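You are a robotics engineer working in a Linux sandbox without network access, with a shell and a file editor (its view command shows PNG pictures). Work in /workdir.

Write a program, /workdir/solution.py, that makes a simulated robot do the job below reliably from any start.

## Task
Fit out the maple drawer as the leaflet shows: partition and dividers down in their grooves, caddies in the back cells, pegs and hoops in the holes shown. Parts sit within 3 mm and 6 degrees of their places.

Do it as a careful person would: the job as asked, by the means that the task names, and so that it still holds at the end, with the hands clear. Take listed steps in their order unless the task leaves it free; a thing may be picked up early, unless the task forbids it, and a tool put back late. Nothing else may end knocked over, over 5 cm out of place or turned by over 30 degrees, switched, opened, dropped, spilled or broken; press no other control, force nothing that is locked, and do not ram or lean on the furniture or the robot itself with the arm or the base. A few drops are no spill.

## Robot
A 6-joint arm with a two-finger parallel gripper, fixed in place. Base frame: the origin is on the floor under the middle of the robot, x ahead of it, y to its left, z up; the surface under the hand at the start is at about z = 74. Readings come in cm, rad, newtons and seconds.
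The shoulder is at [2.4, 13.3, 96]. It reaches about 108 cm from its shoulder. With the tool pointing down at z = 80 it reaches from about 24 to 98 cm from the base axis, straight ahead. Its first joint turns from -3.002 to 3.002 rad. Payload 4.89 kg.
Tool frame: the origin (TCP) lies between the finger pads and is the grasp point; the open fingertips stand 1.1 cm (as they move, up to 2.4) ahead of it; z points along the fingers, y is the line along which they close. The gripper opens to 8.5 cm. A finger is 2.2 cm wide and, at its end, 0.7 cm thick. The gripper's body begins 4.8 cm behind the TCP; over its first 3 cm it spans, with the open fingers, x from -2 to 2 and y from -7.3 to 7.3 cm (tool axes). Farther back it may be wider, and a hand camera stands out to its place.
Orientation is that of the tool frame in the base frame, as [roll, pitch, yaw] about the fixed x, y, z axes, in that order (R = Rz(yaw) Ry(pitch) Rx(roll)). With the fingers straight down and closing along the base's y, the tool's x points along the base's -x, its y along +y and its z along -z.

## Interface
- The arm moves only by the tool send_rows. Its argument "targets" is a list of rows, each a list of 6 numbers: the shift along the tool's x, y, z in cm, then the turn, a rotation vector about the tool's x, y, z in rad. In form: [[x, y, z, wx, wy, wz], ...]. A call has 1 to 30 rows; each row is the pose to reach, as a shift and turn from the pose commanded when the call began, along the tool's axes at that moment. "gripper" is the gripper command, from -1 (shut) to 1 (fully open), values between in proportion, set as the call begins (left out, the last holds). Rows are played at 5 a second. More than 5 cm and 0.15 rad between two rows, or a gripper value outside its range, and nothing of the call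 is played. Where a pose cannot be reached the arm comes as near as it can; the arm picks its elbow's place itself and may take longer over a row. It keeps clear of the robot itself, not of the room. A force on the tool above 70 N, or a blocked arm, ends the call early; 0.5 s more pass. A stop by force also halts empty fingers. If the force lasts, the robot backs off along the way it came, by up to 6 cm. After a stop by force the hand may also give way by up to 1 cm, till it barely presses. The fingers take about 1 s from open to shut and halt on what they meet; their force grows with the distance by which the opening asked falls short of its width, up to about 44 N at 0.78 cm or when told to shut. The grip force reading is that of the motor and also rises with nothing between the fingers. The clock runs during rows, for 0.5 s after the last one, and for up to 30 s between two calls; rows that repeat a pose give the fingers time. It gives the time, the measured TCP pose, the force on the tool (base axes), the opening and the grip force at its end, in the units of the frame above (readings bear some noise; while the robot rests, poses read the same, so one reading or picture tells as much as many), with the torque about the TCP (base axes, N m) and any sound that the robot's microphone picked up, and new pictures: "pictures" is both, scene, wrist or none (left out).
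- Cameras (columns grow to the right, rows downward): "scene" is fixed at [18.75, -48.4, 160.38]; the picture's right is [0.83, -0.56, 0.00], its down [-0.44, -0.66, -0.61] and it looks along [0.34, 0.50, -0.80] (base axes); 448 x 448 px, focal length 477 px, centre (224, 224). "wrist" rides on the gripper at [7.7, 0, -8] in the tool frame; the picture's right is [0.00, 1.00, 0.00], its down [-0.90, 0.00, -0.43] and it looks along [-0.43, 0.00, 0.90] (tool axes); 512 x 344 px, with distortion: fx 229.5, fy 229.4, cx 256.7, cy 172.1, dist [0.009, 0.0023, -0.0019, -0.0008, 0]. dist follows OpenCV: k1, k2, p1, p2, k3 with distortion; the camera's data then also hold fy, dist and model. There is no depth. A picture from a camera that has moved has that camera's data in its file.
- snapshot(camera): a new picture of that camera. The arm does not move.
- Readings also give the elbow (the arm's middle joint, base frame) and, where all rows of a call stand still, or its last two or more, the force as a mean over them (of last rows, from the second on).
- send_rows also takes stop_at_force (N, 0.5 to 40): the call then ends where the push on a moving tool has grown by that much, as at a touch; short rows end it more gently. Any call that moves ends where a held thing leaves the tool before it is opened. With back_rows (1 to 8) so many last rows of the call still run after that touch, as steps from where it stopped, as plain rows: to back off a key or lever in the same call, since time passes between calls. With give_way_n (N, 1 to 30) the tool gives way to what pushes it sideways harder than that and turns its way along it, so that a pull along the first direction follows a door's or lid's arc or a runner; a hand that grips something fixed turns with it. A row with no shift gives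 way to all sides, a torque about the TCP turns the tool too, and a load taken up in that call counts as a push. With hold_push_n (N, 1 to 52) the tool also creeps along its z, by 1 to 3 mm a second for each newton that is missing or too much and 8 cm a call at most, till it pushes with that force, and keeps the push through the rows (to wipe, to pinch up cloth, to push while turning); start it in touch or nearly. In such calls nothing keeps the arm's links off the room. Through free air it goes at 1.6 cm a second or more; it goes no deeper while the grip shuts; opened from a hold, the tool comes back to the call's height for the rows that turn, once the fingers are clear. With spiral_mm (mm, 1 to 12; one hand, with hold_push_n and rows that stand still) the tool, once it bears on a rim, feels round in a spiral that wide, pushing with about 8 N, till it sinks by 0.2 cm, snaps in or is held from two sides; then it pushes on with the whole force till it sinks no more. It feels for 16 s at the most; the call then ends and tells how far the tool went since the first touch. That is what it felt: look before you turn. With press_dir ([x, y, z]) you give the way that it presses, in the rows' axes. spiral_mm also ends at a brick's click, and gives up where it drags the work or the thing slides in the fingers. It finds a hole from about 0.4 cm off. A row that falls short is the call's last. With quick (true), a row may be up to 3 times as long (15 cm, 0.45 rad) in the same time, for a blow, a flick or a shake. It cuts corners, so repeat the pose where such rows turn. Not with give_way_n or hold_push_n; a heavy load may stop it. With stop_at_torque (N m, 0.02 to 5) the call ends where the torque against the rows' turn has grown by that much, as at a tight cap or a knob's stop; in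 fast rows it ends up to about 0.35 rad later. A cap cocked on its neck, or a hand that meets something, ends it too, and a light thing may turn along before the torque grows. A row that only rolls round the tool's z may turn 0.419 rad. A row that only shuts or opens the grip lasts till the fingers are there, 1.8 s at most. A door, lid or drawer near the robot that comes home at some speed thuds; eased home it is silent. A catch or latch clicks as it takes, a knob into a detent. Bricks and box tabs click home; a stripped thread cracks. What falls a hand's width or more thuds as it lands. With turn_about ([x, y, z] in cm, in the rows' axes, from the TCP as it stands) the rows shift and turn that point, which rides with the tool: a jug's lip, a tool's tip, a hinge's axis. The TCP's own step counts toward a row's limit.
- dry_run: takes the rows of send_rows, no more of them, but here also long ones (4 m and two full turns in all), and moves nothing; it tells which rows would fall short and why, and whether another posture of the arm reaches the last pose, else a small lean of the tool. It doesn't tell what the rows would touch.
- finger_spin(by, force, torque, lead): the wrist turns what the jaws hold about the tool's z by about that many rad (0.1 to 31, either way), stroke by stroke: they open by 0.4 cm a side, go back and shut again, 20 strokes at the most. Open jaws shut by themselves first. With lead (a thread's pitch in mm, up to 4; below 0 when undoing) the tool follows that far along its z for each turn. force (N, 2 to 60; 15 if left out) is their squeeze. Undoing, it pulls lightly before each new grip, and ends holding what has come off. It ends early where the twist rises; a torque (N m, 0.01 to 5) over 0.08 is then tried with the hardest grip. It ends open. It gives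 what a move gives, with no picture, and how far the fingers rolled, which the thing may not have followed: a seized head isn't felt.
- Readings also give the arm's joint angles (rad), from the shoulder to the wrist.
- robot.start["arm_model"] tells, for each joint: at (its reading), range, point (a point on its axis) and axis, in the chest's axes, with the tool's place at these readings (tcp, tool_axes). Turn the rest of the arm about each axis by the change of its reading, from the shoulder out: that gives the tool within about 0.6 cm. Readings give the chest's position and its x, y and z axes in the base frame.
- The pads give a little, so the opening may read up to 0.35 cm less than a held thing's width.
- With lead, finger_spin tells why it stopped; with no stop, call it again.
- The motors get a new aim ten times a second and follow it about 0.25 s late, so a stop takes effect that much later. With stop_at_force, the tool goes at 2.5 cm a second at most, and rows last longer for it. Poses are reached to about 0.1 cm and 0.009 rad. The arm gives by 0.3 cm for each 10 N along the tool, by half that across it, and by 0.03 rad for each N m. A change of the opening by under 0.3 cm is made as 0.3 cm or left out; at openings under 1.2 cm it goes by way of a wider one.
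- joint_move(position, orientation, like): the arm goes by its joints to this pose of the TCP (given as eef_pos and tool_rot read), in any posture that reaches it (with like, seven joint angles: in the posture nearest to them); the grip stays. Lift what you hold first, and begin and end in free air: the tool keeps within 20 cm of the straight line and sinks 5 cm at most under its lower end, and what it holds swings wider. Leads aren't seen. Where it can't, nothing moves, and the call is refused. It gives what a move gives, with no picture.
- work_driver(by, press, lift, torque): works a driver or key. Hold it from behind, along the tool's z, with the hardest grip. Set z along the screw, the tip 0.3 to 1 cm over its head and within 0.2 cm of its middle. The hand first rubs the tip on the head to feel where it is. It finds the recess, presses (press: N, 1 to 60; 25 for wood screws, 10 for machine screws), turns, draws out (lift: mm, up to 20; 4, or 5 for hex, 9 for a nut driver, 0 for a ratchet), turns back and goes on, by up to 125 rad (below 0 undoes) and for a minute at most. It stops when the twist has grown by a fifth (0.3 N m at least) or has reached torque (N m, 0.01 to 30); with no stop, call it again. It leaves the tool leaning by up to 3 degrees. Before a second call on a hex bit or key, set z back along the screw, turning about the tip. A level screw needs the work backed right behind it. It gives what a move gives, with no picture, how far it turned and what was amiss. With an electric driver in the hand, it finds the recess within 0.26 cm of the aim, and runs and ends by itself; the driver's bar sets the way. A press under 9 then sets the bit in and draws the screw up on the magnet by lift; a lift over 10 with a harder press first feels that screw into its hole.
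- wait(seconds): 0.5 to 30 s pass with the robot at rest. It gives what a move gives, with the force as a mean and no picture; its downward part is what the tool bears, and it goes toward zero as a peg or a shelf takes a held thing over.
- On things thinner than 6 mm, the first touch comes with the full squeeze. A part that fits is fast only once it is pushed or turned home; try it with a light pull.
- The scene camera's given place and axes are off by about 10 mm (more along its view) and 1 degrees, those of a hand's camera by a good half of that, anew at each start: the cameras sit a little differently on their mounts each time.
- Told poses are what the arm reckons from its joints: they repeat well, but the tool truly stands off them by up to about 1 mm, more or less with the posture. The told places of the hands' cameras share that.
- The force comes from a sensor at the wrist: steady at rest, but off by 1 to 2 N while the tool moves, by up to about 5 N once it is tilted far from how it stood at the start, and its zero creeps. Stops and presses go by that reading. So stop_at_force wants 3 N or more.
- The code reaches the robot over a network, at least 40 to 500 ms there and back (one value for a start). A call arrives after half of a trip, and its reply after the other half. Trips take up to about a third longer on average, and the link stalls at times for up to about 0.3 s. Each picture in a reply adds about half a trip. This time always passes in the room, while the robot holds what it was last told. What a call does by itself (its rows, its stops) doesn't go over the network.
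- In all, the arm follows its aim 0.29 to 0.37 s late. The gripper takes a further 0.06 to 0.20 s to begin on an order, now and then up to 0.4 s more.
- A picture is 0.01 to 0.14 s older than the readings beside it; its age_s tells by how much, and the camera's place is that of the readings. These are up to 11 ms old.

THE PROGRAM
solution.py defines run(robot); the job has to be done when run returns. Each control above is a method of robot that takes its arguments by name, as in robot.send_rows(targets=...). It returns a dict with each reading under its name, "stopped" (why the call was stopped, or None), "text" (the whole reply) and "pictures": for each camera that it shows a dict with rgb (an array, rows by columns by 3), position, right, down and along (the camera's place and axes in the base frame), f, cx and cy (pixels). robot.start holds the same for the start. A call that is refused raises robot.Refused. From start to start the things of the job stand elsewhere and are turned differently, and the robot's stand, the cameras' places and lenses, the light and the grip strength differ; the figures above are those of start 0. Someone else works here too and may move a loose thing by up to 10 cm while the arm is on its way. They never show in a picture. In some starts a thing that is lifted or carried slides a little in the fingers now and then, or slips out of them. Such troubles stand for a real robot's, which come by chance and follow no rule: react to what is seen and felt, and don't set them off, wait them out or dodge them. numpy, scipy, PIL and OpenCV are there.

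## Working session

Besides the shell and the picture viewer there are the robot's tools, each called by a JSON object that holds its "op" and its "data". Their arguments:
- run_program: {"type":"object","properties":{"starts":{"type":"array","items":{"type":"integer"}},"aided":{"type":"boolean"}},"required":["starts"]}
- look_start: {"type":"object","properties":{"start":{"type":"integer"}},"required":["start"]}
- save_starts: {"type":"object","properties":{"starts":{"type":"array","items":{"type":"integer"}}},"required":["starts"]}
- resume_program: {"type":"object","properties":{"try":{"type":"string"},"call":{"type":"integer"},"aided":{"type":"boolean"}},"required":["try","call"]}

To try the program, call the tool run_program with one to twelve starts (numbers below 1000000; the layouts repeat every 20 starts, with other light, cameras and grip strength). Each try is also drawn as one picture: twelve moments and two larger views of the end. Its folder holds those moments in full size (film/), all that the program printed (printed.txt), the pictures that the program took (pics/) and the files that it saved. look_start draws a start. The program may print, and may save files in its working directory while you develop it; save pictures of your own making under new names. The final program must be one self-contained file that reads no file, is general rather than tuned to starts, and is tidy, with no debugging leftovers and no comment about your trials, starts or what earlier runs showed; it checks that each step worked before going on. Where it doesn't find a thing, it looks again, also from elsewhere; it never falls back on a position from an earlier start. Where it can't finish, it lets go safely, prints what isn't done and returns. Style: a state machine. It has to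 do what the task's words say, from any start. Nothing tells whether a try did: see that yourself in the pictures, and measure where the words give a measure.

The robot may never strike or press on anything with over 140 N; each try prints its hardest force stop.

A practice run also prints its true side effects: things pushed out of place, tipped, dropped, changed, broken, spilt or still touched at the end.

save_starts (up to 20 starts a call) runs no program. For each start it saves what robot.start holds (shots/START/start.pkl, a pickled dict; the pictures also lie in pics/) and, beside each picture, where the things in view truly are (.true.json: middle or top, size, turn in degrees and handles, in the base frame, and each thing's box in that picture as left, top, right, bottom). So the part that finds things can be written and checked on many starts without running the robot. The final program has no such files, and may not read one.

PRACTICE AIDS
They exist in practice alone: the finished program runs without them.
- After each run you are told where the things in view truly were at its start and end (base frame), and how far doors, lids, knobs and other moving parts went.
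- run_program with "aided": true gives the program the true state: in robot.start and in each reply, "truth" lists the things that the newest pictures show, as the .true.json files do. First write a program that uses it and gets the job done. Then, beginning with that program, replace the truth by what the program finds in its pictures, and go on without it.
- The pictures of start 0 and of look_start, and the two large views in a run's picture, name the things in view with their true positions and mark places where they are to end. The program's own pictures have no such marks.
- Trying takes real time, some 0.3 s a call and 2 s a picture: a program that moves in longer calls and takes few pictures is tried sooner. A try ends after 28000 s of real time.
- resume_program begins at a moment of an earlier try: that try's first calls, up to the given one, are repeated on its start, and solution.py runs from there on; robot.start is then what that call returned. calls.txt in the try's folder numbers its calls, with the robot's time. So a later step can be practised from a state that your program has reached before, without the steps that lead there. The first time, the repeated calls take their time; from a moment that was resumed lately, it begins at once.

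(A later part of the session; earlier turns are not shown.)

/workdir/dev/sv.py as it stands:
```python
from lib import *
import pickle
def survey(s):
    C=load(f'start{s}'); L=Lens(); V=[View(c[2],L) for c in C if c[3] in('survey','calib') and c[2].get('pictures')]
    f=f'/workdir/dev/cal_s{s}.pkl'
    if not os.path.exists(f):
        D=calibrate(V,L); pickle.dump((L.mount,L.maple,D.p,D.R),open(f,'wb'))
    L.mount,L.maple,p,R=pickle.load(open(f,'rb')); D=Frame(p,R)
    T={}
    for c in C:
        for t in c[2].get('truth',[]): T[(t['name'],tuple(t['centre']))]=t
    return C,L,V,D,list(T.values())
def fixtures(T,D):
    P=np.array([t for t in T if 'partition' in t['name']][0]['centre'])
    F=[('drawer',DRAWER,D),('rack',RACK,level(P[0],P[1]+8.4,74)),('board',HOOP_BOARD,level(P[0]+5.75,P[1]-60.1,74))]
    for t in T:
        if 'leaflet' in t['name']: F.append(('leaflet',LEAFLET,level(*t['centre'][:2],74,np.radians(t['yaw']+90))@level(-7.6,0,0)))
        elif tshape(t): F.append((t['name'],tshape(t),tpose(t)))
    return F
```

```bash
cd /workdir; cat src/g_world.py; cat dev/t10.py dev/drop.py
```

```text
# ------------------------------------------------------------------------------ the parts and their places

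Grip = collections.namedtuple("Grip", "tool width cost")
Slot = collections.namedtuple("Slot", "kind pose name")
X, Y, Z = np.eye(3)
BOTH_WAYS = [Frame(), level(0, 0, 0, np.pi)]


def grips(point, closing, width, depths, swings, shifts=(0.0,), approach=-Z, cost=0.0):
    """Tool poses in a part's frame: the fingertips pass the point by a depth, swung about the closing line."""
    found = []
    for depth, swing, shift, side in itertools.product(depths, mirrored(*swings) + [0], shifts, (1, -1)):
        y, z = side * closing, turn(swing * closing) @ approach
        x = cross(y, z)
        place = point + shift * cross(y, approach) + (depth - tip_reach(width)) * z
        found.append(Grip(Frame(place, np.c_[x, y, z]), width,
                          cost + abs(swing) + 1.5 * (depths[0] - depth) + 0.3 * abs(shift - shifts[0])))
    return found


def board_grips(thickness, shift):
    return grips([0, 0, -1.0], Y, thickness, (1.4, 0.5), (0.35, 0.7), (shift, -2.2, 2.2, -6.8, 6.8))


def board_rescues(shape):
    """Grips for a fallen board: across its height from either face, and by its faces at either long edge."""
    (length, thickness, height), found = np.round(shape.size, 1), []
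    shifts = [0, *mirrored(2.2, 6.8, length / 2 - 2)]
    for side in (-1, 1):
        found += grips(shape.middle + side * (0.4 - thickness / 2) * -Y, Z, height, (0.25, 0.05, -0.15, -0.35),
                       (0.2, 0.35, 0.5), shifts, -side * Y, 1.0)
        found += grips(shape.middle + side * (height / 2 - 1) * Z, Y, thickness, (1.4, 0.5), (0.35, 0.7, 1.0),
                       shifts, -side * Z, 1.0)
    return found


def hoop_grips(rolls):
    return [grip for roll in rolls for grip in grips([0, 0, 0], turn(roll * X) @ Y, 1.43, (1.35, 0.6), (0.3, 0.6),
                                                     approach=turn(roll * X) @ -Z, cost=abs(roll))]


def body_grips(point, closing, width, depths, approaches, shifts=(0.0,)):
    return [grip for approach in approaches
            for grip in grips(point, closing, width, depths, (0.25, 0.5), shifts, approach, 1.0)]


class Kind:
    """A sort of thing.

    colour: its mean and spread beside maple; rise: how high over the table it rests as supplied;
    holds: grips for putting it in; rescues: further grips for a fallen one; turns: the ways round it fits;
    lies: the ways it can be laid down; entry: how far over its goal it meets its place;
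    play: the yaw that its place allows; wobble: its roll in the fingers.
    """

    def __init__(self, shape, colour, rise=0.0, holds=(), rescues=(), turns=BOTH_WAYS, lies=QUARTER_TURNS[1:3],
                 entry=6.1, play=0.0035, wobble=0.001):
        self.shape, self.colour, self.turns, self.lies = shape, colour, turns, lies
        self.entry, self.play, self.wobble = entry, play, wobble
        self.stances = [(np.eye(3), rise)] + [(QUARTER_TURNS[3], 0.06)] * (shape is PEG)
        self.grips = sorted(holds, key=lambda grip: grip.cost)
        self.all_grips = sorted([*holds, *rescues], key=lambda grip: grip.cost)
        self.sames = turns if shape is PEG else [Frame()]

    def squared(self, pose):
        """A round thing that leans is taken to be turned about its own z so that its y is level."""
        if self.shape is not PEG or abs(pose.R[2, 2]) > 0.99:
            return pose
        return pose @ level(0, 0, 0, np.arctan2(-pose.R[2, 1], -pose.R[2, 0]))

    def rested(self, pose):
        """The nearest pose in which the thing rests."""
        pose = self.squared(pose)
        axes, rise = max(self.stances, key=lambda stance: stance[0][2] @ pose.R[2])
        x, y, _ = pose(self.shape.middle)
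        return level(x, y, TABLE_Z + rise, Frame(R=pose.R @ axes.T).yaw) @ self.shape.lying(axes)


PARTITIONS = Kind(PARTITION, ((0.17, -0.1, -1.2), (0.07, 0.12, 0.4)), 0.8, board_grips(1.2, 0),
                  board_rescues(PARTITION), [Frame()])
LONGS = Kind(LONG_DIVIDER, ((0.1, -0.1, -0.55), (0.08, 0.09, 0.42)), 0.8, board_grips(0.8, 0),
             board_rescues(LONG_DIVIDER))
CROSSES = Kind(CROSS_DIVIDER, ((0.34, -0.26, -0.92), (0.07, 0.11, 0.35)), 0.8, board_grips(0.8, 1.3),
               board_rescues(CROSS_DIVIDER))
CADDIES = Kind(CADDY, ((-0.14, 0.17, -1.15), (0.06, 0.06, 0.5)), 0.0,
               grips([0, 0, -0.9], Y, 1.2, (1.1, 0.5), (0.3, 0.6, 0.85))
               + grips([0, 0, -0.9], X, 3.4, (0.9, 0.5), (0.3, 0.6, 0.85), cost=2.0),
               body_grips([0, 0, -0.9], Y, 1.2, (0.9, 0), (X, -X))
               + body_grips([0, 0, -0.9], X, 3.4, (1.0, 0.4), (Y, -Y))
               + body_grips([0, 0, -5.5], X, 5.26, (0.5, -0.7), (Z, Y, -Y)), lies=QUARTER_TURNS[:5], play=0.02)
HOOPS = Kind(HOOP, ((-0.09, 0.16, -0.85), (0.05, 0.06, 0.3)), 0.6,
             hoop_grips((0, -0.3, 0.3, -0.6, 0.6, -0.9, 0.9))
             + [grip for side in (-1, 1) for grip in grips([6.45 * side, 0, -2.6], X, 0.6, (0.7, 0.3, 0.05, -0.2),
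                                                           (0.4, 0.7, 0.85, 0.95, 1.05, 1.15), cost=3.0)],
             hoop_grips(mirrored(1.2, 1.57, 1.9, 2.3, 2.7, 3.1))
             + [grip for side in (-1, 1) for grip in body_grips([6.45 * side, 0, -3], X, 0.6, (1.0, 0.5), (Y, -Y))],
             entry=0.9, play=0.007, wobble=0.01)
PEGS = Kind(PEG, ((0.17, -0.09, -1.03), (0.08, 0.1, 0.33)), 0.0,
            grips([0, 0, -1.3], Y, 1.97, (0.8,), (0.25, 0.5))
            + grips([0, 0, -2.0], Y, 1.97, (0.6, 0.35, 0.15), (0.5, 0.8, 0.95, 1.1, 1.25), cost=0.5),
            body_grips([0, 0, -3.5], Y, 1.97, (0.8, 0.45), [X], (0, -2, 2))
            + body_grips([0, 0, -5.5], Y, 1.97, (0.8,), [Z]),
            [level(0, 0, 0, yaw) for yaw in np.arange(24) * np.pi / 12], QUARTER_TURNS[3:4], entry=0.9, play=1.0)
FIXTURES = [Kind(LEAFLET, ((-0.06, 0.14, 0), (0.06, 0.07, 0.25))),
            Kind(HOOP_BOARD, ((-0.04, -0.08, -0.05), (0.035, 0.045, 0.2)))]
BOARDS = [PARTITIONS, LONGS, CROSSES]

# The leaflet's steps in their order, in the drawer's frame.
SLOTS = ([Slot(PARTITIONS, level(0, 9.645, 5.0), "partition")]
         + [Slot(LONGS, level(0, y, 4.6), "long divider") for y in (16.5, 22.905)]
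         + [Slot(CROSSES, level(x, 19.73, 4.6, np.pi / 2), "cross divider") for x in (4.4, -4.4)]
         + [Slot(CADDIES, level(8.65, y, 6.4, np.pi / 2), "caddy") for y in (13.17, 19.7, 26.17)]
         + [Slot(HOOPS, level(x, 0, 7.25, np.pi / 2), "hoop") for x in (10, 6, 2)]
         + [Slot(PEGS, level(x, y, 6.6), "peg") for x in (-2, -10) for y in (6.45, -2.15)])
# Flat tops of the drawer's walls.
RIMS = [level(0, -9.7, RIM), level(0, 29.8, RIM), level(13.26, 10, RIM, np.pi / 2)]
STOCK = collections.Counter(FIXTURES + [slot.kind for slot in SLOTS])


class Part:
    """A thing that has been found. One that lies askew keeps its pictures, as one alone does not place it."""

    def __init__(self, kind, pose, views=()):
        self.kind, self.shape, self.pose, self.views, self.slot = kind, kind.shape, pose, list(views), None

    @property
    def askew(self):
        return bool(self.views)

    @property
    def middle(self):
        return self.pose(self.shape.middle)


# ------------------------------------------------------------------------------ what is known of the table

SEEN = 0.48
RESTING = np.array([0.5, 0.5, 0.03, 0.003, 0.003, 0.1])
ASKEW = np.array([0.5, 0.5, 0.5, 0.1, 0.1, 0.1])
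SEATED = np.array([0.2, 0.06, 0.1, 0.002, 0.002, 0.003])
# Ways a part can slip in the fingers: how much better it has to fit and how far it has to have gone to be believed,
# its spread along the tool's x and z and about its y, and the shifts, slides downward and swings to start from.
SLIPS = [(0.08, 0.1, (0.1, 0.02, 0.003), (-0.6, -0.3, 0.3, 0.6), [0], [0]),
         (0.06, 0.38, (0.1, 0.15, 0.003), [0], np.arange(0.3, 2.5, 0.2), [0]),
         (0.15, 0.45, (0.3, 0.4, 0.05), [0], np.arange(-0.5, 2.1, 0.5), np.arange(-0.4, 0.41, 0.1))]


def along(axes, spread):
    """A spread of shifts and turns, given along other axes."""
    return np.sqrt(np.reshape(spread, (2, 3)) ** 2 @ axes ** 2).ravel()


def nearest(poses, pose):
    """The one of the poses that is turned most like a given one."""
    return max(poses, key=lambda other: np.sum(other.R * pose.R))


def solid_of(things):
    return sum((shape.solid.placed(pose) for shape, pose in things), Solid())


class Obstacles:
    """The table and the things on it."""

    def __init__(self, things):
        self.solid = solid_of(things)
        self.skin = np.concatenate([pose(shape.skin) for shape, pose in things] + [np.zeros((1, 3))])

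    def gap(self, shape, pose):
        """About how far a shape at this pose stays from everything."""
        points, skin = pose(shape.skin), pose.local(self.skin)
        skin = skin[(np.abs(skin - shape.middle) < shape.size / 2 + 1.5).all(1)]
        low = points[points[:, 2] < TABLE_Z + 11]
        near = self.solid.near(pose(shape.middle), norm(shape.size) / 2)
        return min(shape.solid.distance(skin).min(initial=9), near.distance(low).min(initial=9),
                   points[:, 2].min() - TABLE_Z)

    @staticmethod
    def cells(points):
        return tuple(np.clip(points[:, :2] + 100.5, 0, 259).astype(int).T)

    def heights(self):
        heights = np.full((260, 260), TABLE_Z, np.float32)
        np.maximum.at(heights, self.cells(self.skin), self.skin[:, 2])
        return ndimage.maximum_filter(heights, 5)

    def rise(self, points):
        """How far these points have to go up to be over everything."""
        return (self.heights[self.cells(points)] - points[:, 2]).max()


class World:
    """The things found so far. lost: where one of a kind went missing; berths: the slot in the rack of each board."""

    def __init__(self):
        self.lens, self.drawer, self.table, self.rack = Lens(), None, None, None
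        self.parts, self.lost, self.berths = [], {}, []

    def things(self, without=None):
        things = [(DRAWER, self.drawer), (RACK, self.rack)]
        things += [(part.shape, part.pose) for part in self.parts if part is not without]
        return [(shape, pose) for shape, pose in things if pose]

    def screen(self, without=None):
        return solid_of(self.things(without))

    def missing(self, kind):
        return STOCK[kind] - sum(part.kind is kind for part in self.parts)

    def empty_slots(self):
        return [slot for slot in SLOTS if all(part.slot is not slot for part in self.parts)]

    def goals(self, slot):
        return [self.drawer @ slot.pose @ way for way in slot.kind.turns]

    def seated(self, pose, slot):
        goal = nearest(self.goals(slot), pose)
        off = angle(pose.R[:, 2], UP) if slot.kind is PEGS else norm(goal.step_to(pose)[3:])
        return norm(pose.p - goal.p) < 0.35 and off < 0.08

    def seat(self, part, slot):
        part.slot, part.pose, part.views = slot, nearest(self.goals(slot), part.pose), []

    def forget(self, part):
        self.parts.remove(part)
        self.lost[part.kind] = part.middle

    def track_drawer(self, views):
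        """Follow the drawer, and the parts in it; False if the pictures show that it is not where it was."""
        screen = solid_of(self.things()[1:])
        pose = fit_edges(views, DRAWER, self.drawer, [0.5, 0.5, 0, 0, 0, 0.03], (6, 3, 2), screen)
        matches = [match_holes(view, pose, 0.25) for view in views]
        hits, by_holes = edge_hits(views, DRAWER, pose, screen), sum(len(match.holes) for match in matches) >= 8
        log("   drawer edges", self.drawer.step_to(pose)[[0, 1, 5]] * [1, 1, 1000], "sup %.2f n %d" % (edge_support(views, DRAWER, pose, screen), len(hits)), [len(m.holes) for m in matches], pose.step_to(fit_holes(matches, pose))[[0, 1, 5]] * [1, 1, 1000] if by_holes else "")  #dev
        if len(hits) > 40 and hits.mean() < 0.4:
            return False
        if by_holes or len(hits) > 40:
            self.move_drawer(fit_holes(matches, pose) if by_holes else pose)
        return True

    def move_drawer(self, pose):
        for part in self.parts:
            if part.slot:
                part.pose = pose @ self.drawer.inverse() @ part.pose
        self.drawer = pose

    def find_drawer(self, views):
        pose = best_drawer(views, [pose for view in views for pose, _ in grid_guesses(view)])
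        if pose:
            self.move_drawer(pose)
        return bool(pose) and self.track_drawer(views)

    def track(self, part, views):
        """Follow a part in new pictures; False if they do not show it where it was."""
        screen = self.screen(part)
        spread = ASKEW if part.askew else along(part.pose.R, RESTING)
        pose = fit_edges(part.views + views, part.shape, part.pose, spread, (7, 4, 2), screen)
        support = edge_support(views, part.shape, pose, screen)
        log("   track", nm(part), "sup %.2f n %d" % (support, len(edge_hits(views, part.shape, pose, screen))), "step", pose.p - part.pose.p, "%.3f" % norm(part.pose.step_to(pose)[3:]), "err", terr(part, pose))  #dev
        if support > SEEN:
            part.pose = part.kind.squared(pose)
            if part.askew:
                part.views = (part.views + views)[-6:]
                self.brought_to_rest(part)
        return support > SEEN

    def fit_seated(self, part, slot, views):
        return fit_edges(views, part.shape, nearest(self.goals(slot), part.pose), SEATED, (5, 3, 2), self.screen(part))

    def sits(self, part, slot, views):
        """Whether the pictures show a part in a slot. Several of them also tell whether it is all the way down."""
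        screen, pose = self.screen(part), self.fit_seated(part, slot, views)
        support, colour = edge_support(views, part.shape, pose, screen), colour_share(views, part.kind, pose, screen)
        log("   sits", nm(part), "sup %.2f col %.2f" % (support, colour), (self.drawer @ slot.pose).local(pose.p))  #dev
        if len(views) > 1:
            other = fit_edges(views, part.shape, pose.raised(0.5), ASKEW, (5, 3, 2), screen)
            log("     or", "sup %.2f" % edge_support(views, part.shape, other, screen), pose.step_to(other))  #dev
            if not self.seated(other, slot) and edge_support(views, part.shape, other, screen) > support + 0.15:
                return False
        return support > 0.33 and colour > -0.85

    def in_sight(self, part, views):
        return len(edge_hits(views, part.shape, part.pose, self.screen(part))) > 60

    def confirm(self, part, views):
        if not self.in_sight(part, views):
            return True
        return self.sits(part, part.slot, views) if part.slot else self.track(part, views)

    def update(self, views, around=None):
        """Check all that the pictures should show, and look for what is missing, around a point if given.

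        Fallen things are looked for only near where they went missing, since other things may look like them.
        """
        if not self.track_drawer(views):
            self.find_drawer(views)
        for part in [part for part in self.parts if not self.confirm(part, views)]:
            self.forget(part)
        for kind in 2 * list(STOCK):
            if self.missing(kind):
                self.find(kind, views, around, False)
            self.find_rack()
        for kind, point in list(self.lost.items()):
            if self.missing(kind) and kind not in FIXTURES:
                self.find(kind, views, point, True)
        for slot in self.empty_slots():
            part = Part(slot.kind, self.goals(slot)[0])
            if self.missing(slot.kind) and self.in_sight(part, views) and self.sits(part, slot, views):
                self.seat(part, slot)
                self.parts.append(part)

    def find_rack(self):
        """The rack is told by the five boards that stand in it."""
        boards = [part for part in self.parts if part.kind in BOARDS and not part.slot]
        if not self.rack and len(boards) == 5:
            yaw = np.angle(np.sum([np.exp(2j * part.pose.yaw) for part in boards])) / 2
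            self.rack = level(*np.mean([part.middle[:2] for part in boards], 0), TABLE_Z, yaw)
            self.berths = [(part.shape, self.rack @ level(0, 4.2 * round(self.rack.local(part.middle)[1] / 4.2), 0.8))
                           for part in boards]

    def supported(self, part):
        """Whether a part is over the table and rests on it or on other things."""
        return self.table.holds(part.middle) and abs(Obstacles(self.things()).gap(part.shape, part.pose)) < 0.9

    def find(self, kind, views, around, askew):
        """Add the missing things of a kind that the pictures show, the plainest first."""
        search = Search([Clues(view, self.things()) for view in views], kind, askew)
        cloud = self.table.cloud(around, np.inf if kind in FIXTURES else 112)
        found = list(filter(None, (self.polished(search, views, pose) for pose in search.candidates(cloud))))
        while found and self.missing(kind):
            screen = self.screen()
            found = [part for part in found if np.mean(screen.distance(part.pose(kind.shape.probes[0])) < 0) < 0.15
                     and (kind in FIXTURES or self.supported(part))]
            merits = np.reshape([(edge_support(views, kind.shape, part.pose, screen),
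                                  colour_share(views, kind, part.pose, screen)) for part in found], (-1, 2))
            log("  find", nm(Part(kind, None)), askew, *["%.2f,%.2f/%.1f" % (*m, norm(terr(p, p.pose))) + "*" * int(p.askew) for m, p in sorted(zip(merits, found), key=lambda e: -e[0] @ [1, .4])[:4]])  #dev
            likely, plain = (merits @ [1, 0.4] * (merits > least).all(1) for least in ([0.36, 0.5], [SEEN, 0.05]))
            if not plain.any():
                if askew and likely.any():
                    self.lost[kind] = found[likely.argmax()].middle
                return
            part = found.pop(plain.argmax())
            slots = [slot for slot in self.empty_slots() if slot.kind is kind and self.seated(part.pose, slot)]
            if slots:
                self.seat(part, slots[0])
            self.parts.append(part)

    def polished(self, search, views, pose):
        """A guess as a part, fitted to the edges and turned the right way round."""
        kind, shape, screen = search.kind, search.shape, self.screen()

        def fitted(start, spread, reaches=(3, 2)):
            return fit_edges(views, shape, start, spread, reaches, screen)

        def evidence(other):
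            return (edge_hits(views, shape, other, screen) - 0.4).sum() + 2 * other.R[2, 2]

        pose = fitted(pose, ASKEW if search.fallen else along(pose.R, RESTING))
        if edge_support(views, shape, pose, screen) < 0.7 * SEEN:
            return None
        pose = max((fitted(pose @ shape.turned(axes), ASKEW) for axes in HALF_TURNS), key=evidence)
        for _ in range(3 * search.fallen):
            steps = RANDOM.normal(size=(4, 6)) * np.r_[0.4, 0.4, 0.4, 0.7 / shape.radii]
            starts = [(pose @ shape.turned(turn(step[3:]))).shifted(step[:3]) for step in steps]
            pose = max([pose] + [fitted(start, 2 * ASKEW, (7, 4, 3, 2)) for start in starts], key=evidence)
        return self.brought_to_rest(Part(kind, kind.squared(pose), views))

    def brought_to_rest(self, part):
        """Take a part that seems askew to rest as usual, if its pictures bear that out nearly as well."""
        screen, pose = self.screen(part), part.kind.rested(part.pose)
        pose = fit_edges(part.views, part.shape, pose, along(pose.R, RESTING), (3, 2), screen)
        loose, resting = (edge_support(part.views, part.shape, other, screen) for other in (part.pose, pose))
        if resting > loose - 0.1:
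            part.pose, part.views = pose, []
        return part

    def track_held(self, part, view, loose):
        """Follow a part in the fingers, where it may have slid, and swung too if it is loose."""
        hold, screen = view.tool.inverse() @ part.pose, self.screen(part)

        def fitted(shift, slide, swing, slack):
            start = (view.tool.nudged([shift, 0, 0, 0, swing, 0]) @ hold).raised(-slide)
            spread = along(hold.R, [slack[0], 0.15, slack[1], part.kind.wobble, slack[2], part.kind.wobble])
            pose = fit_edges([view], part.shape, start, spread, (5, 3, 2), screen)
            crosswise = edge_hits([view], part.shape, pose, screen, 0.7)
            merit = edge_support([view], part.shape, pose, screen) + (crosswise.sum() + 0.8) / (len(crosswise) + 2)
            return merit / 2, pose

        best = firm = fitted(0, 0, 0, (0.15, 0.15, 0.03) if loose else (0.08, 0.02, 0.003))
        notes = [best]  #dev
        for margin, least, slack, *starts in SLIPS[:2 + loose]:
            other = max((fitted(*start, slack) for start in itertools.product(*starts)), key=lambda entry: entry[0])
            notes.append(other)  #dev
            if other[0] > best[0] + margin and norm(other[1](part.shape.foot) - firm[1](part.shape.foot)) > least:
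                best = other
        log("   held", nm(part), *["%s%.2f %s" % ("*" * (p is best[1]), s, ((view.tool.inverse() @ p @ hold.inverse()).step_to(Frame()) * [-1, -1, -1, -1000, -1000, -1000])[[0, 1, 2, 4]]) for s, p in notes], "err", terr(part, best[1]))  #dev
        self.notes = notes  #dev
        if best[0] > 0.3:
            part.pose = best[1]
from sv import *
import time,lib,copy
lib.LOG=open('/dev/null','w')
class R: pass
rng=np.random.default_rng(int(sys.argv[1]))
def world(s):
    f=f'/workdir/dev/w_{s}.pkl'
    C,L,V,D,T=survey(s); W=World(); W.lens=L; W.drawer=D; W.table=Table(V)
    K=list(STOCK)
    if not os.path.exists(f):
        W.update(V[:9]); pickle.dump(([(K.index(p.kind),p.pose.p,p.pose.R) for p in W.parts],W.rack.p,W.rack.R),open(f,'wb'))
    ps,rp,rR=pickle.load(open(f,'rb')); W.parts=[Part(K[k],Frame(p,R_)) for k,p,R_ in ps]; W.find_rack()
    W.table.add(W.things()); r=R(); r.start=C[0][2]; return W,Planner(Arm(r),W)
def lean(t): return '%.2f'%angle(t.R[:,2],-UP)
if __name__=='__main__':
  for s in map(int,sys.argv[2:]):
    W,P=world(s); print('==',s,W.drawer.p,'%.2f'%W.drawer.yaw)
    for n,slot in enumerate(SLOTS):
        part=min([p for p in W.parts if p.kind is slot.kind and not p.slot],key=lambda p:norm(p.middle-W.drawer.p))
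        if n in (0,1,3,4,5,8,10,12):
            home=part.pose; O=Obstacles(W.things(part)); k=part.kind
            f=rng.uniform(0,1)*(rng.uniform()<.5); c=part.middle*(1-f)+W.drawer(slot.pose.p)*f
            for t in range(200):
                xy=c[:2]+rng.normal(size=2)*(3+t*.05); yaw=home.yaw+rng.normal()*.4 if k in BOARDS else rng.uniform(0,7)
                ax=k.lies[rng.integers(k is CADDIES,len(k.lies))]
                pose=level(*xy,74,yaw)@k.shape.lying(ax)
                z=[z for z in (0,.8,1.5,2.3,2.22) if O.gap(k.shape,pose.raised(z+.05))>0.01]
                if z: break
            if k in BOARDS and n<4 and rng.uniform()<.6:
                a=rng.uniform(.6,1.1); ax=turn([-a,0,0])@HALF_TURNS[0]; q=level(home.p[0]+rng.normal()*.5,home.p[1]+3.7,76.3)@k.shape.lying(ax); pose=q.shifted([0,q.p[1]*0+home.p[1]+3.7-q(k.shape.skin)[:,1].max(),0]); z=[0]; xy=np.array([a*10,0])
            part.pose=pose.raised(z[0]); t=time.time(); out=[]
            for step in range(4):
                goals=W.goals(slot); pl=P.plan([part],goals)
                if not pl: out.append('NONE'); break
                if isinstance(pl,Shove):
                    w=pl.end.p-pl.start.p; w=w-1.2*unit(w); part.pose=part.pose.shifted(w); out.append('shove %s'%w[:2].round()); continue
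                aside=pl.aside
                c_,e=P.place(part,pl.grip.tool.inverse(),pl.grip.width,aside or goals)
                part.pose=e@pl.grip.tool.inverse()
                out.append('%s w%.1f c%.1f %s>%s'%('aside(%d)'%len(aside) if aside else 'direct',pl.grip.width,pl.cost,lean(pl.pick),lean(e))+(' '+str(part.middle[:2].round()) if aside else ''))
                if not aside: break
            print(nm(part),xy.round(),z[0],' | '.join(out),'t %.0f'%(time.time()-t),flush=True)
        part.pose=W.goals(slot)[0]; part.slot=slot


# ---- development only: let parts fall on the way, and go on with the next slot when stuck
DROP_RANDOM = np.random.default_rng()
DROPS = {int(DROP_RANDOM.choice(c)) for c in DROP_SETS}
ONLY = globals().get("ONLY")
_travel = Job.travel
def travel(self, end, width=None):
    n = SLOTS.index(self.slot) if self.slot else None
    if self.hold and n in DROPS and self.robot.tag == "carry":
        DROPS.remove(n)
        a, b = self.planner.route(end, self.part)
        up, on = self.arm.between(self.arm.aim, a, 4.5, 0.13), self.arm.between(a, b, 4.5, 0.13)
        k = len(up) + (0 if DROP_RANDOM.uniform() < 0.55 else DROP_RANDOM.integers(1, len(on) + 2))
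        rows = up + [a] + on + [b] * 4
        self.arm.play(rows[:min(k, 26)])
        self.arm.play(rows[k:k + 2], gripper=float(np.interp(self.arm.width + 0.7, JAW_WIDTHS, JAW_ORDERS)))
        self.arm.jaws(0)
        log("   DROPPED", self.slot.name, self.arm.pose.p, k - len(up), len(on))
        return False
    return _travel(self, end, width)
Job.travel = travel
def skip(self, slot):
    ghost = Part(slot.kind, Frame([0, 0, -500])); ghost.slot = slot; ghost.ghost = True
    self.world.parts.append(ghost); STOCK[slot.kind] += 1
def run_on(self):
    state = self.survey
    while state:
        try:
            self.robot.tag = state.__name__; log("%6.1f" % self.arm.reply["clock"], state.__name__, self.slot.name if self.slot else "", self.arm.pose.p, "w", self.arm.width)
            first = state.__name__ == "survey"
            state = state()
            if first and ONLY:
                for n, slot in enumerate(SLOTS):
                    if n not in ONLY: skip(self, slot)
        except Stuck as trouble:
            self.give_up(trouble)
            if not self.slot or not self.world.empty_slots(): return
            print("skipped", SLOTS.index(self.slot)); skip(self, self.slot)
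            for part in self.world.parts:
                if part.kind is self.slot.kind and part.askew: part.slot = Slot(None, None, ""); part.ghost = True
            state = self.choose
Job.run = run_on
_confirm = World.confirm
World.confirm = lambda self, part, views: hasattr(part, "ghost") or _confirm(self, part, views)
_count = Job.count
Job.count = lambda self, what, most: _count(self, what, 4 if what.startswith("find a ") else most)
```

```bash
cd /workdir; cat src/c_camera.py src/d_fit.py src/e_drawer.py | head -280
```

```text
# ------------------------------------------------------------------------------ pictures

class Lens:
    """What is learnt about the hand camera: how it sits off its told pose, and how it sees maple."""

    def __init__(self):
        self.mount, self.maple = np.zeros(6), np.zeros(3, np.float32)


class View:
    """One picture of the hand camera."""

    def __init__(self, reply, lens):
        data = reply["pictures"]["wrist"]
        self.rgb = np.asarray(data["rgb"])
        self.lens = lens
        self.width = reply["width"]
        self.tool = tool_pose(reply)
        left, _, right = np.linalg.svd(np.array([data["right"], data["down"], data["along"]]).T)
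        self.told = Frame(data["position"], left @ right)
        self.focal = np.array([data["f"], data.get("fy", data["f"])])
        self.centre = np.array([data["cx"], data["cy"]])
        self.dist = np.array(data.get("dist", np.zeros(5)), float)
        self.size = np.array(self.rgb.shape[1::-1])

    @property
    def camera(self):
        return self.told.nudged(self.lens.mount)

    def distort(self, xy):
        k1, k2, p1, p2, k3 = self.dist
        x, y = xy[..., 0], xy[..., 1]
        r2 = np.minimum(x * x + y * y, 4.0)
        scale = 1 + r2 * (k1 + r2 * (k2 + r2 * k3))
        return np.stack([x * scale + 2 * p1 * x * y + p2 * (r2 + 2 * x * x),
                         y * scale + 2 * p2 * x * y + p1 * (r2 + 2 * y * y)], -1)

    def project(self, points):
        local = self.camera.local(points)
        return self.distort(local[..., :2] / np.maximum(local[..., 2:], 0.1)) * self.focal + self.centre

    def rays(self, pixels):
        """The directions of these pixels, scaled to a depth of one."""
        xy = seen = (np.asarray(pixels, float) - self.centre) / self.focal
        for _ in range(3):
            xy = xy + seen - self.distort(xy)
        return np.concatenate([xy, np.ones_like(xy[..., :1])], -1) @ self.camera.R.T

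    def on_plane(self, pixels, z):
        rays, eye = self.rays(pixels), self.camera.p
        return eye + rays * (z - eye[2]) / np.minimum(rays[..., 2:], -1e-3)

    def free(self):
        """Which pixels are not taken up by the fingers."""
        mask = np.ones(self.rgb.shape[:2], np.uint8)
        for corners in hand_shape(round(self.width, 1)).corners[4:]:
            hull = cv2.convexHull(np.round(self.project(self.tool(corners))).astype(np.int32))
            cv2.fillConvexPoly(mask, hull, 0)
        mask[[0, -1]] = mask[:, [0, -1]] = 0
        return cv2.erode(mask, np.ones((5, 5), np.uint8))

    def shows(self, pixels):
        return sample(self.free, pixels) > 0

    def slopes(self):
        """Per pixel: the colours' slopes to the right and downward, and the brightness around it."""
        smooth = cv2.GaussianBlur(self.rgb.astype(np.float32), (0, 0), 0.7)
        brightness = cv2.GaussianBlur(smooth.mean(2), (0, 0), 2.0) + 25
        return np.dstack([cv2.Sobel(smooth, -1, 1, 0) / 8, cv2.Sobel(smooth, -1, 0, 1) / 8, brightness])

    def spots(self):
        return dark_spots(self.rgb)

    def colours(self):
        """Per pixel, as logarithms: red over green, blue over green, and brightness."""
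        red, green, blue = cv2.split(np.log(cv2.GaussianBlur(self.rgb.astype(np.float32), (0, 0), 1.0) + 6))
        return np.dstack([red - green, blue - green, (red + green + blue) / 3])

    def grain(self):
        return float(np.percentile(norm(self.slopes[::3, ::3, :3]), 35))


def sample(image, pixels):
    """Values of an image at fractional pixels of any array shape."""
    flat = pixels.reshape(-1, 2).astype(np.float32)
    padded = np.concatenate([flat, np.zeros((-len(flat) % 1024, 2), np.float32)]).reshape(-1, 1024, 2)
    if not len(flat):
        return np.zeros(pixels.shape[:-1] + image.shape[2:], image.dtype)
    values = cv2.remap(image, padded, None, cv2.INTER_LINEAR, borderMode=cv2.BORDER_REPLICATE)
    return values.reshape((-1,) + image.shape[2:])[:len(flat)].reshape(pixels.shape[:-1] + image.shape[2:])


def dark_spots(rgb):
    """The centres of small dark spots on a lighter ground."""
    grey = rgb.astype(np.float32).mean(2)
    disc = cv2.getStructuringElement(cv2.MORPH_ELLIPSE, (21, 21))
    depth = 1 - grey / np.maximum(cv2.morphologyEx(cv2.GaussianBlur(grey, (0, 0), 1.0), cv2.MORPH_CLOSE, disc), 1)
    labels, _ = ndimage.label(depth > 0.25)
    spots = []
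    for rows, columns in ndimage.find_objects(labels):
        top, bottom, left, right = rows.start - 2, rows.stop + 2, columns.start - 2, columns.stop + 2
        if min(top, left) < 0 or bottom > grey.shape[0] or right > grey.shape[1] or max(bottom - top, right - left) > 26:
            continue
        patch = depth[top:bottom, left:right]
        weight = np.clip((patch - 0.15) / max(0.7 * patch.max() - 0.15, 0.05), 0, 1)
        if max(weight[0].max(), weight[-1].max(), weight[:, 0].max(), weight[:, -1].max()) > 0.3:
            continue
        ys, xs = np.mgrid[top:bottom, left:right]
        spots.append([np.average(xs, weights=weight), np.average(ys, weights=weight)])
    return np.array(spots).reshape(-1, 2)


def edge_strength(view, slopes, nx, ny):
    """How fast the colour changes along a normal, and how much that looks like an edge across it."""
    crossing = norm(slopes[..., :3] * nx + slopes[..., 3:6] * ny)
    running = norm(slopes[..., :3] * ny - slopes[..., 3:6] * nx)
    return crossing, np.maximum(crossing - 1.5 * running - view.grain, 0) / slopes[..., 6]


def edge_profile(view, pixels, normals, reach):
    """The edge strength at half-pixel steps along each point's normal."""
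    steps = np.arange(-reach, reach + 0.1, 0.5)
    slopes = sample(view.slopes, pixels[:, None] + steps[:, None] * normals[:, None])
    return steps, *edge_strength(view, slopes, normals[:, :1, None], normals[:, 1:, None])


def seen_outline(view, shape, pose, screen):
    """The outline points that the view shows, in the shape's frame, with their pixels and normals."""
    eye = view.camera.p
    points, directions = shape.outline(pose.local(eye))
    world = pose(points)
    pixels = view.project(world)
    along = view.project(pose(points + 0.05 * directions)) - pixels
    keep = view.shows(pixels) & (view.camera.local(world)[:, 2] > 3)
    keep &= norm(along) > 0.012 * view.focal[0] / norm(world - eye)
    keep[keep] = screen.first_hit(eye, world[keep]) >= 1
    return points[keep], pixels[keep], unit(along[keep])[:, ::-1] * [1, -1]


def edge_hits(views, shape, pose, screen, flatness=0.0):
    """For each outline point, from 0 to 1: how well it lies on an edge. With a flatness, only where it runs across."""
    hits = []
    for view in views:
        _, pixels, normals = seen_outline(view, shape, pose, screen)
        flat = np.abs(normals[:, 1]) >= flatness
        steps, crossing, strength = edge_profile(view, pixels[flat], normals[flat], 2.0)
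        peak = crossing.argmax(1)
        hits += list(np.minimum(strength[np.arange(len(peak)), peak] / 0.04, 1) * (np.abs(steps[peak]) < 1.2))
    return np.array(hits)


def edge_support(views, shape, pose, screen=Solid()):
    """The share of a shape's outline that lies on edges of the pictures."""
    hits = edge_hits(views, shape, pose, screen)
    return hits.sum() / max(len(hits), 25)


def fit_edges(views, shape, pose, spread, reaches=(6, 3, 2), screen=Solid(), expected=None):
    """Move a shape till its outline lies on the pictures' edges.

    `spread` is how far it is likely to be from the expected pose, along and about its own axes.
    """
    expected, spread = expected or pose, np.maximum(spread, 1e-4)
    for reach in reaches:
        slopes, offsets, weights = [np.zeros((0, 6))], [[]], [[]]
        for view in views:
            points, pixels, normals = seen_outline(view, shape, pose, screen)
            steps, crossing, strength = edge_profile(view, pixels, normals, reach + 0.5)
            before, here, after = crossing[:, :-2], crossing[:, 1:-1], crossing[:, 2:]
            merit = np.sqrt(strength[:, 1:-1]) * ((here > before) & (here >= after))
            merit *= np.exp(-0.7 * (steps[1:-1] / reach) ** 2)
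            best = np.arange(len(points)), merit.argmax(1)
            fraction = (before - after)[best] / np.minimum((before - 2 * here + after)[best], -1e-6)
            offsets.append(steps[1:-1][best[1]] + 0.25 * np.clip(fraction, -1, 1))
            weights.append(np.minimum(merit[best] ** 2 / 0.06, 1))
            slopes.append(np.stack([((view.project(pose.nudged(step)(points)) - pixels) * normals).sum(1) / 1e-3
                                    for step in 1e-3 * np.eye(6)], 1))
        slopes, offsets, weights = map(np.concatenate, (slopes, offsets, weights))
        step, pull = np.zeros(6), pose.step_to(expected)
        for scale in np.geomspace(reach, max(0.5, reach / 4), 6):
            trust = weights / (1 + ((offsets - slopes @ step) / scale) ** 2) ** 2
            step = np.linalg.solve((slopes.T * trust) @ slopes + np.diag(spread ** -2),
                                   (slopes.T * trust) @ offsets + pull / spread ** 2)
        pose = pose.nudged(step)
    return pose



# ------------------------------------------------------------------------------ finding the drawer

TABLE_Z, PEGBOARD_Z = 74.0, 76.22
Match = collections.namedtuple("Match", "view holes pixels")


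def match_holes(view, drawer, gate):
    """The holes that have a dark spot within the gate, and the pixels of those spots."""
    gaps, nearest = cKDTree(view.on_plane(view.spots, PEGBOARD_Z)).query(drawer(HOLES))
    return Match(view, HOLES[gaps < gate], view.spots[nearest[gaps < gate]])


def fit_holes(matches, drawer, lens=None):
    """Fit the drawer to its holes, and with a lens the camera's mount too."""
    start = np.r_[drawer.p[:2], drawer.yaw, lens.mount if lens else []]

    def misfit(x):
        if lens:
            lens.mount = x[3:].copy()
        pose = level(x[0], x[1], PEGBOARD_Z, x[2])
        errors = [(view.project(pose(holes)) - pixels).ravel() for view, holes, pixels in matches]
        return np.concatenate(errors + [0.2 * (x - start)])

    best = least_squares(misfit, start, loss="soft_l1", f_scale=0.3).x
    misfit(best)
    return level(best[0], best[1], PEGBOARD_Z, best[2])


def grid_guesses(view, most=10):
    """Ways to lay the hole grid over a picture's dark spots, the best first, each as pose and match."""
    spots = view.on_plane(view.spots, PEGBOARD_Z)
    tree, guesses, distinct = cKDTree(spots), [], []
    for first, second in tree.query_pairs(4.6):
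        step = spots[second] - spots[first]
        yaw = np.arctan2(step[1], step[0])
        grid = HOLES @ spin(yaw).T * max(norm(step), 3.4) / 4.0
        for origin, gaps, nearest in zip(spots[first] - grid, *tree.query((spots[first] - grid)[:, None] + grid)):
            if np.sum(gaps < 0.7) >= 6:
                guesses.append((level(*origin, yaw), Match(view, HOLES[gaps < 0.7], view.spots[nearest[gaps < 0.7]])))
    for pose, match in sorted(guesses, key=lambda guess: -len(guess[1].holes)):
        if len(distinct) < most and all(norm(other.p - pose.p) > 2 for other, _ in distinct):
            distinct.append((fit_holes([match], pose), match))
    return distinct


def whole_grids(views):
    """The guesses with so many holes that the grid fits in one place only."""
    return [(pose, match) for view in views for pose, match in grid_guesses(view, 1) if len(match.holes) > 20]


def best_drawer(views, guesses, screen=Solid()):
    """Among the guesses, each either way round, the one whose rim the pictures show; or None."""
    guesses = [guess @ level(0, 0, 0, yaw) for guess in guesses for yaw in (0, np.pi)]
    support = [edge_support(views, DRAWER, guess, screen) for guess in guesses]
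    return guesses[np.argmax(support)] if max(support, default=0) > 0.5 else None


def calibrate(views, lens):
    """Learn the lens from several views of the empty pegboard. Gives the drawer's pose, or None."""
    grids = whole_grids(views)
    if len(grids) < 3:
        return None
    drawer = grids[-1][0]
    matches = [match._replace(holes=match.holes * np.sign(pose.R[:, 0] @ drawer.R[:, 0])) for pose, match in grids]
    for gate in (0.8, 0.4, 0.4):
        drawer = fit_holes(matches, drawer, lens)
        matches = [match_holes(view, drawer, gate) for view in views]
    between = drawer(HOLES[HOLES[:, 0] < 9] + [2, 0, 0])
    lens.maple = np.median([sample(match.view.colours, match.view.project(between)) for _, match in grids], (0, 1))
    return best_drawer(views, [drawer])
```

```bash
cd /workdir; cat src/f_search.py; cd dev; time python t15.py 1 43
```

```text
# ------------------------------------------------------------------------------ finding things

TABLE_COLOUR = (-0.27, 0.08, -0.45), (0.05, 0.045, 0.3)
QUARTER_TURNS = [turn(np.pi / 2 * np.array(steps)) for steps in
                 ((0, 0, 0), (1, 0, 0), (-1, 0, 0), (0, 1, 0), (0, -1, 0), (2, 0, 0))]
HALF_TURNS = [np.eye(3)] + [turn(np.pi * axis) for axis in np.eye(3)[::-1]]


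class Clues:
    """What one picture holds beyond the known things: how far it sees, and where its other edges are."""

    def __init__(self, view, things):
        self.view, self.camera = view, view.camera
        screen, eye = sum((shape.solid.placed(pose) for shape, pose in things), Solid()), view.camera.p
        pixels = np.stack(np.meshgrid(*[np.arange(1.5, side, 4) for side in view.size]), -1)
        depth = 100 * screen.first_hit(eye, eye + 100 * view.rays(pixels).reshape(-1, 3))
        self.depth = cv2.resize(depth.reshape(pixels.shape[:2]), view.size, interpolation=cv2.INTER_NEAREST) * view.free
        known = np.zeros_like(view.free)
        for shape, pose in things:
            _, pixels, normals = seen_outline(view, shape, pose, screen)
            for step in range(-4, 5):
                known[self.cells(pixels + step * normals[:, ::-1] * [1, -1])] = 1
        fresh = view.free > cv2.dilate(known, np.ones((3, 3), np.uint8))
        self.edge_gaps = np.array([self.gaps_to_edges(slant, fresh) for slant in np.arange(8) * np.pi / 8])

    def cells(self, pixels):
        columns, rows = np.moveaxis(np.clip(pixels + 0.5, 0, self.view.size - 1).astype(np.int32), -1, 0)
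        return rows, columns

    def gaps_to_edges(self, slant, fresh):
        """Each pixel's distance, in quarter pixels, to an edge that runs at this angle."""
        normal = np.float32([-np.sin(slant), np.cos(slant)])
        crossing, strength = edge_strength(self.view, self.view.slopes, *normal)
        sides = [cv2.warpAffine(crossing, np.c_[np.eye(2), side * normal], self.view.size) for side in (-1, 1)]
        strength = strength * fresh * (crossing >= np.maximum(*sides))
        gaps = [cv2.distanceTransform(np.uint8(strength < least), cv2.DIST_L2, 3) + extra
                for least, extra in ((0.03, 0), (0.012, 1))]
        return np.uint8(np.minimum(4 * np.minimum(*gaps), 255))

    def locate(self, points):
        """The pixels of points, their depths, and whether they would be seen."""
        local = (points - np.float32(self.camera.p)) @ np.float32(self.camera.R)
        depth = np.maximum(local[..., 2], 1)
        pixels = self.view.distort(local[..., :2] / depth[..., None]) * np.float32(self.view.focal)
        cells = self.cells(pixels + np.float32(self.view.centre))
        return local, cells, (depth > 3) & (depth < self.depth[cells] + 0.3)

    def colour_votes(self, likeness, points):
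        _, cells, seen = self.locate(points)
        return likeness[cells] * seen

    def edge_votes(self, points, directions, slack):
        local, cells, seen = self.locate(points)
        way = directions @ np.float32(self.camera.R)
        way = way[..., :2] * local[..., 2:] - local[..., :2] * way[..., 2:]
        sector = np.int32(np.arctan2(way[..., 1], way[..., 0]) * (8 / np.pi) + 8.5) % 8
        reach = 4 * (1.2 + slack * self.view.focal[0] / np.maximum(local[..., 2], 3))
        return (np.maximum(1 - self.edge_gaps[(sector, *cells)] / reach, 0) - 0.3) * seen


def likeness(view, colour, pixels=None):
    """Per pixel, from -1 to 1: how like it is to a colour, given as mean and spread beside maple."""
    mean, spread = np.float32(colour)
    colours = view.colours if pixels is None else sample(view.colours, pixels)
    return np.clip(1.3 - (((colours - view.lens.maple - mean) / spread) ** 2).sum(-1) / 5, -1, 1)


def colour_share(views, kind, pose, screen):
    """From -1 to 1: how well the pictures have a kind's colour where a thing of that kind would be."""
    points, votes = pose(kind.shape.probes[0]), []
    for view in views:
        pixels = view.project(points)
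        seen = view.shows(pixels) & (screen.first_hit(view.camera.p, points) >= 1)
        votes += list(likeness(view, kind.colour, pixels[seen & (view.camera.local(points)[:, 2] > 3)]))
    return sum(votes) / max(len(votes), 1)


class Search:
    """Looks for things of one kind in several pictures, by scoring and improving many guessed poses."""

    def __init__(self, clues, kind, fallen=False):
        self.clues, self.kind, self.shape, self.fallen = clues, kind, kind.shape, fallen
        likes = [np.float16(likeness(clue.view, kind.colour)) for clue in clues]
        self.news = [np.where((clue.depth < 100) & (like > 0), 0.5 * like, like) for clue, like in zip(clues, likes)]
        inner, edge, self.directions = map(np.float32, self.shape.probes)
        self.inner, self.edge = inner - np.float32(self.shape.pivot), edge - np.float32(self.shape.pivot)

    def scores(self, pivots, axes, slack):
        total = np.zeros(len(pivots))
        for batch in np.array_split(np.arange(len(pivots)), 1 + len(pivots) // 3000):
            back, place = np.float32(axes[batch]).transpose(0, 2, 1), np.float32(pivots[batch, None])
            inner, edge, directions = self.inner @ back + place, self.edge @ back + place, self.directions @ back
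            total[batch] = np.minimum(edge[..., 2].min(1) - TABLE_Z + slack, 0)
            for clue, colour in zip(self.clues, self.news):
                votes = clue.colour_votes(colour, inner)
                near = votes.any(1)
                total[batch[near]] += (votes[near].mean(1, dtype=float)
                                       + 2 * clue.edge_votes(edge[near], directions[near], slack).mean(1))
        return total

    def guesses(self, cloud, count):
        """Poses that put the shape on those points of the cloud where the pictures agree on its colour."""
        votes = sum(clue.colour_votes(colour, cloud) for clue, colour in zip(self.clues, self.news))
        chance = np.clip(np.float64(votes) - 0.5, 1e-3, 2) ** 2
        seeds = cloud[RANDOM.choice(len(cloud), count, p=chance / chance.sum())]
        stances = np.array(QUARTER_TURNS if self.fallen else [axes for axes, _ in self.kind.stances])
        stance = RANDOM.integers(len(stances), size=count)
        tilts = RANDOM.normal(size=(count, 3)) * RANDOM.choice([0.03, 0.2, 0.6], (count, 1)) * self.fallen
        axes = (Rotation.from_rotvec(RANDOM.uniform(-np.pi, np.pi, (count, 1)) * UP)
                * Rotation.from_rotvec(tilts)).as_matrix() @ stances[stance]
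        pivots = seeds - np.einsum("nij,nj->ni", axes, RANDOM.choice(self.inner, count))
        if not self.fallen:
            pivots[:, 2] = np.array([TABLE_Z + rise + self.shape.lying(turned)(self.shape.pivot)[2]
                                      for turned, rise in self.kind.stances])[stance]
        return pivots, axes

    def improved(self, pivots, axes, slack, brood=12):
        """Each pose, or the best of some slightly different ones."""
        steps = RANDOM.normal(size=(len(pivots), brood, 6)) * slack * (np.arange(brood) / brood)[:, None]
        steps[..., 3:] /= self.shape.radii if self.fallen else max(self.shape.size) / 3
        steps *= 1 if self.fallen else [1, 1, 0, 0, 0, 1]
        turns = Rotation.from_rotvec(steps[..., 3:].reshape(-1, 3)).as_matrix().reshape(-1, brood, 3, 3)
        pivots, axes = pivots[:, None] + steps[..., :3], axes[:, None] @ turns if self.fallen else turns @ axes[:, None]
        scores = self.scores(pivots.reshape(-1, 3), axes.reshape(-1, 3, 3), slack).reshape(-1, brood)
        best = np.arange(len(scores)), scores.argmax(1)
        return pivots[best], axes[best], scores[best]

    def distinct(self, pivots, axes, scores, count):
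        """The best poses that differ from each other."""
        spans, kept = axes.transpose(0, 2, 1) * self.shape.size[:, None] / 2, []
        for index in np.argsort(-scores)[:20 * count]:
            swings = np.minimum(norm(spans[kept] - spans[index]), norm(spans[kept] + spans[index])).max(1)
            if len(kept) < count and np.maximum(norm(pivots[kept] - pivots[index]), swings).min(initial=99) > 1.4:
                kept.append(index)
        return pivots[kept], axes[kept]

    def candidates(self, cloud):
        pivots, axes = self.guesses(np.float32(cloud), 30000 if self.fallen else 14000)
        pivots, axes = self.distinct(pivots, axes, self.scores(pivots, axes, 1.3), 200)
        for slack, count in ((1.3, 150), (1.0, 100), (0.7, 60), (0.5, 30), (0.3, 20), (0.2, 12)):
            for _ in range(4 if self.fallen else 2):
                pivots, axes, scores = self.improved(pivots, axes, slack)
            pivots, axes = self.distinct(pivots, axes, scores, count)
        return [Frame(pivot - turned @ self.shape.pivot, turned) for pivot, turned in zip(pivots, axes)]


class Table:
    """The green table top, as a grid of points."""

    def __init__(self, views):
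        self.points = np.stack(np.meshgrid(np.arange(0.0, 140), np.arange(-90.0, 90), [TABLE_Z]), -1)[:, :, 0]
        votes = 0
        for view in views:
            pixels = view.project(self.points)
            votes = votes + likeness(view, TABLE_COLOUR, pixels) * view.shows(pixels)
        self.top = ndimage.binary_opening(votes > 0.7, np.ones((4, 4)))
        self.outline = Delaunay(self.points[self.top][::7, :2])

    def holds(self, points):
        return self.outline.find_simplex(points[..., :2]) >= 0

    def cloud(self, around, reach):
        """Random points in the space just over the table and within reach; only those near a point if given."""
        low, high = self.outline.min_bound, self.outline.max_bound
        if around is not None:
            low, high = around[:2] - 20, around[:2] + 20
        points = RANDOM.uniform((*low, TABLE_Z + 0.3), (*high, TABLE_Z + 10), (100000, 3))
        inside = self.holds(points) & (norm(points[:, :2]) < reach)
        return points[inside] if inside.any() else points

    def add(self, things):
        """Count as top what these things hide of it. What is left out then is its edge and things of no concern."""
        skin = np.concatenate([pose(shape.skin)[:, :2] for shape, pose in things])
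        hidden = cKDTree(skin).query(self.points[..., :2])[0] < 4
        self.top = ndimage.binary_closing(self.top | hidden, iterations=3) & self.holds(self.points)

    def room(self, points):
        """How far the top reaches around each point."""
        return sample(np.float32(ndimage.distance_transform_edt(self.top)), points[:, :2] - self.points[0, 0, :2])
== 43 [56.68 -0.76 76.22] 0.01
0 flat-adj g0.0 shove[9 0] | shove[9 0] | shove[ 7 -7] | NONE t4
0 lean0.64 g0.0 shove[13  0] | in w1 x2 0.64>0.00 t1
0 gap-wall g-0.3 NONE t1
0 gap-rack g-0.0 NONE t1
0 rim g0.0 shove[0 6] | shove[ 0 -6] | shove[  0 -13] | shove[ 9 -9] | shove[0 6] t4
1 flat-adj g0.0 shove[-6  0] | shove[13  0] | shove[9 0] | shove[9 0] | shove[6 0] t4
1 lean0.68 g0.0 shove[13  0] | in w1 x3 0.75>0.35 t1
1 gap-wall g-0.1 NONE t1
1 gap-rack g0.0 NONE t1
1 flat g0.0 shove[-6  0] | shove[9 0] | shove[-9  0] | shove[9 0] | shove[6 0] t3
1 rim g0.0 shove[0 6] | shove[9 9] | shove[ 7 -7] | shove[-9  9] | shove[0 9] t4
3 flat-adj g0.0 shove[6 0] | flat w6 x7 0.00>0.00 | flat w6 x0 0.00>0.00 | flat w6 x0 0.00>0.00 | flat w6 x0 0.00>0.00 t5
3 lean0.84 g-0.0 flat w6 x0 0.73>0.00 | flat w6 x0 0.00>0.00 | flat w6 x0 0.00>0.00 | flat w6 x0 0.00>0.00 | flat w6 x0 0.00>0.00 t2
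3 gap-wall g-0.1 NONE t4
3 gap-rack g0.0 in w1 x-1 1.00>0.00 t0
3 flat g0.0 flat w6 x0 0.00>0.00 | flat w6 x0 0.00>0.00 | flat w6 x0 0.00>0.00 | flat w6 x0 0.00>0.00 | flat w6 x0 0.00>0.00 t2
3 rim g-0.4 flat w6 x0 0.00>0.00 | flat w6 x0 0.00>0.00 | flat w6 x0 0.00>0.00 | flat w6 x0 0.00>0.00 | flat w6 x0 0.00>0.00 t2
real	0m40.396s
user	0m43.563s
sys	0m0.647s
```

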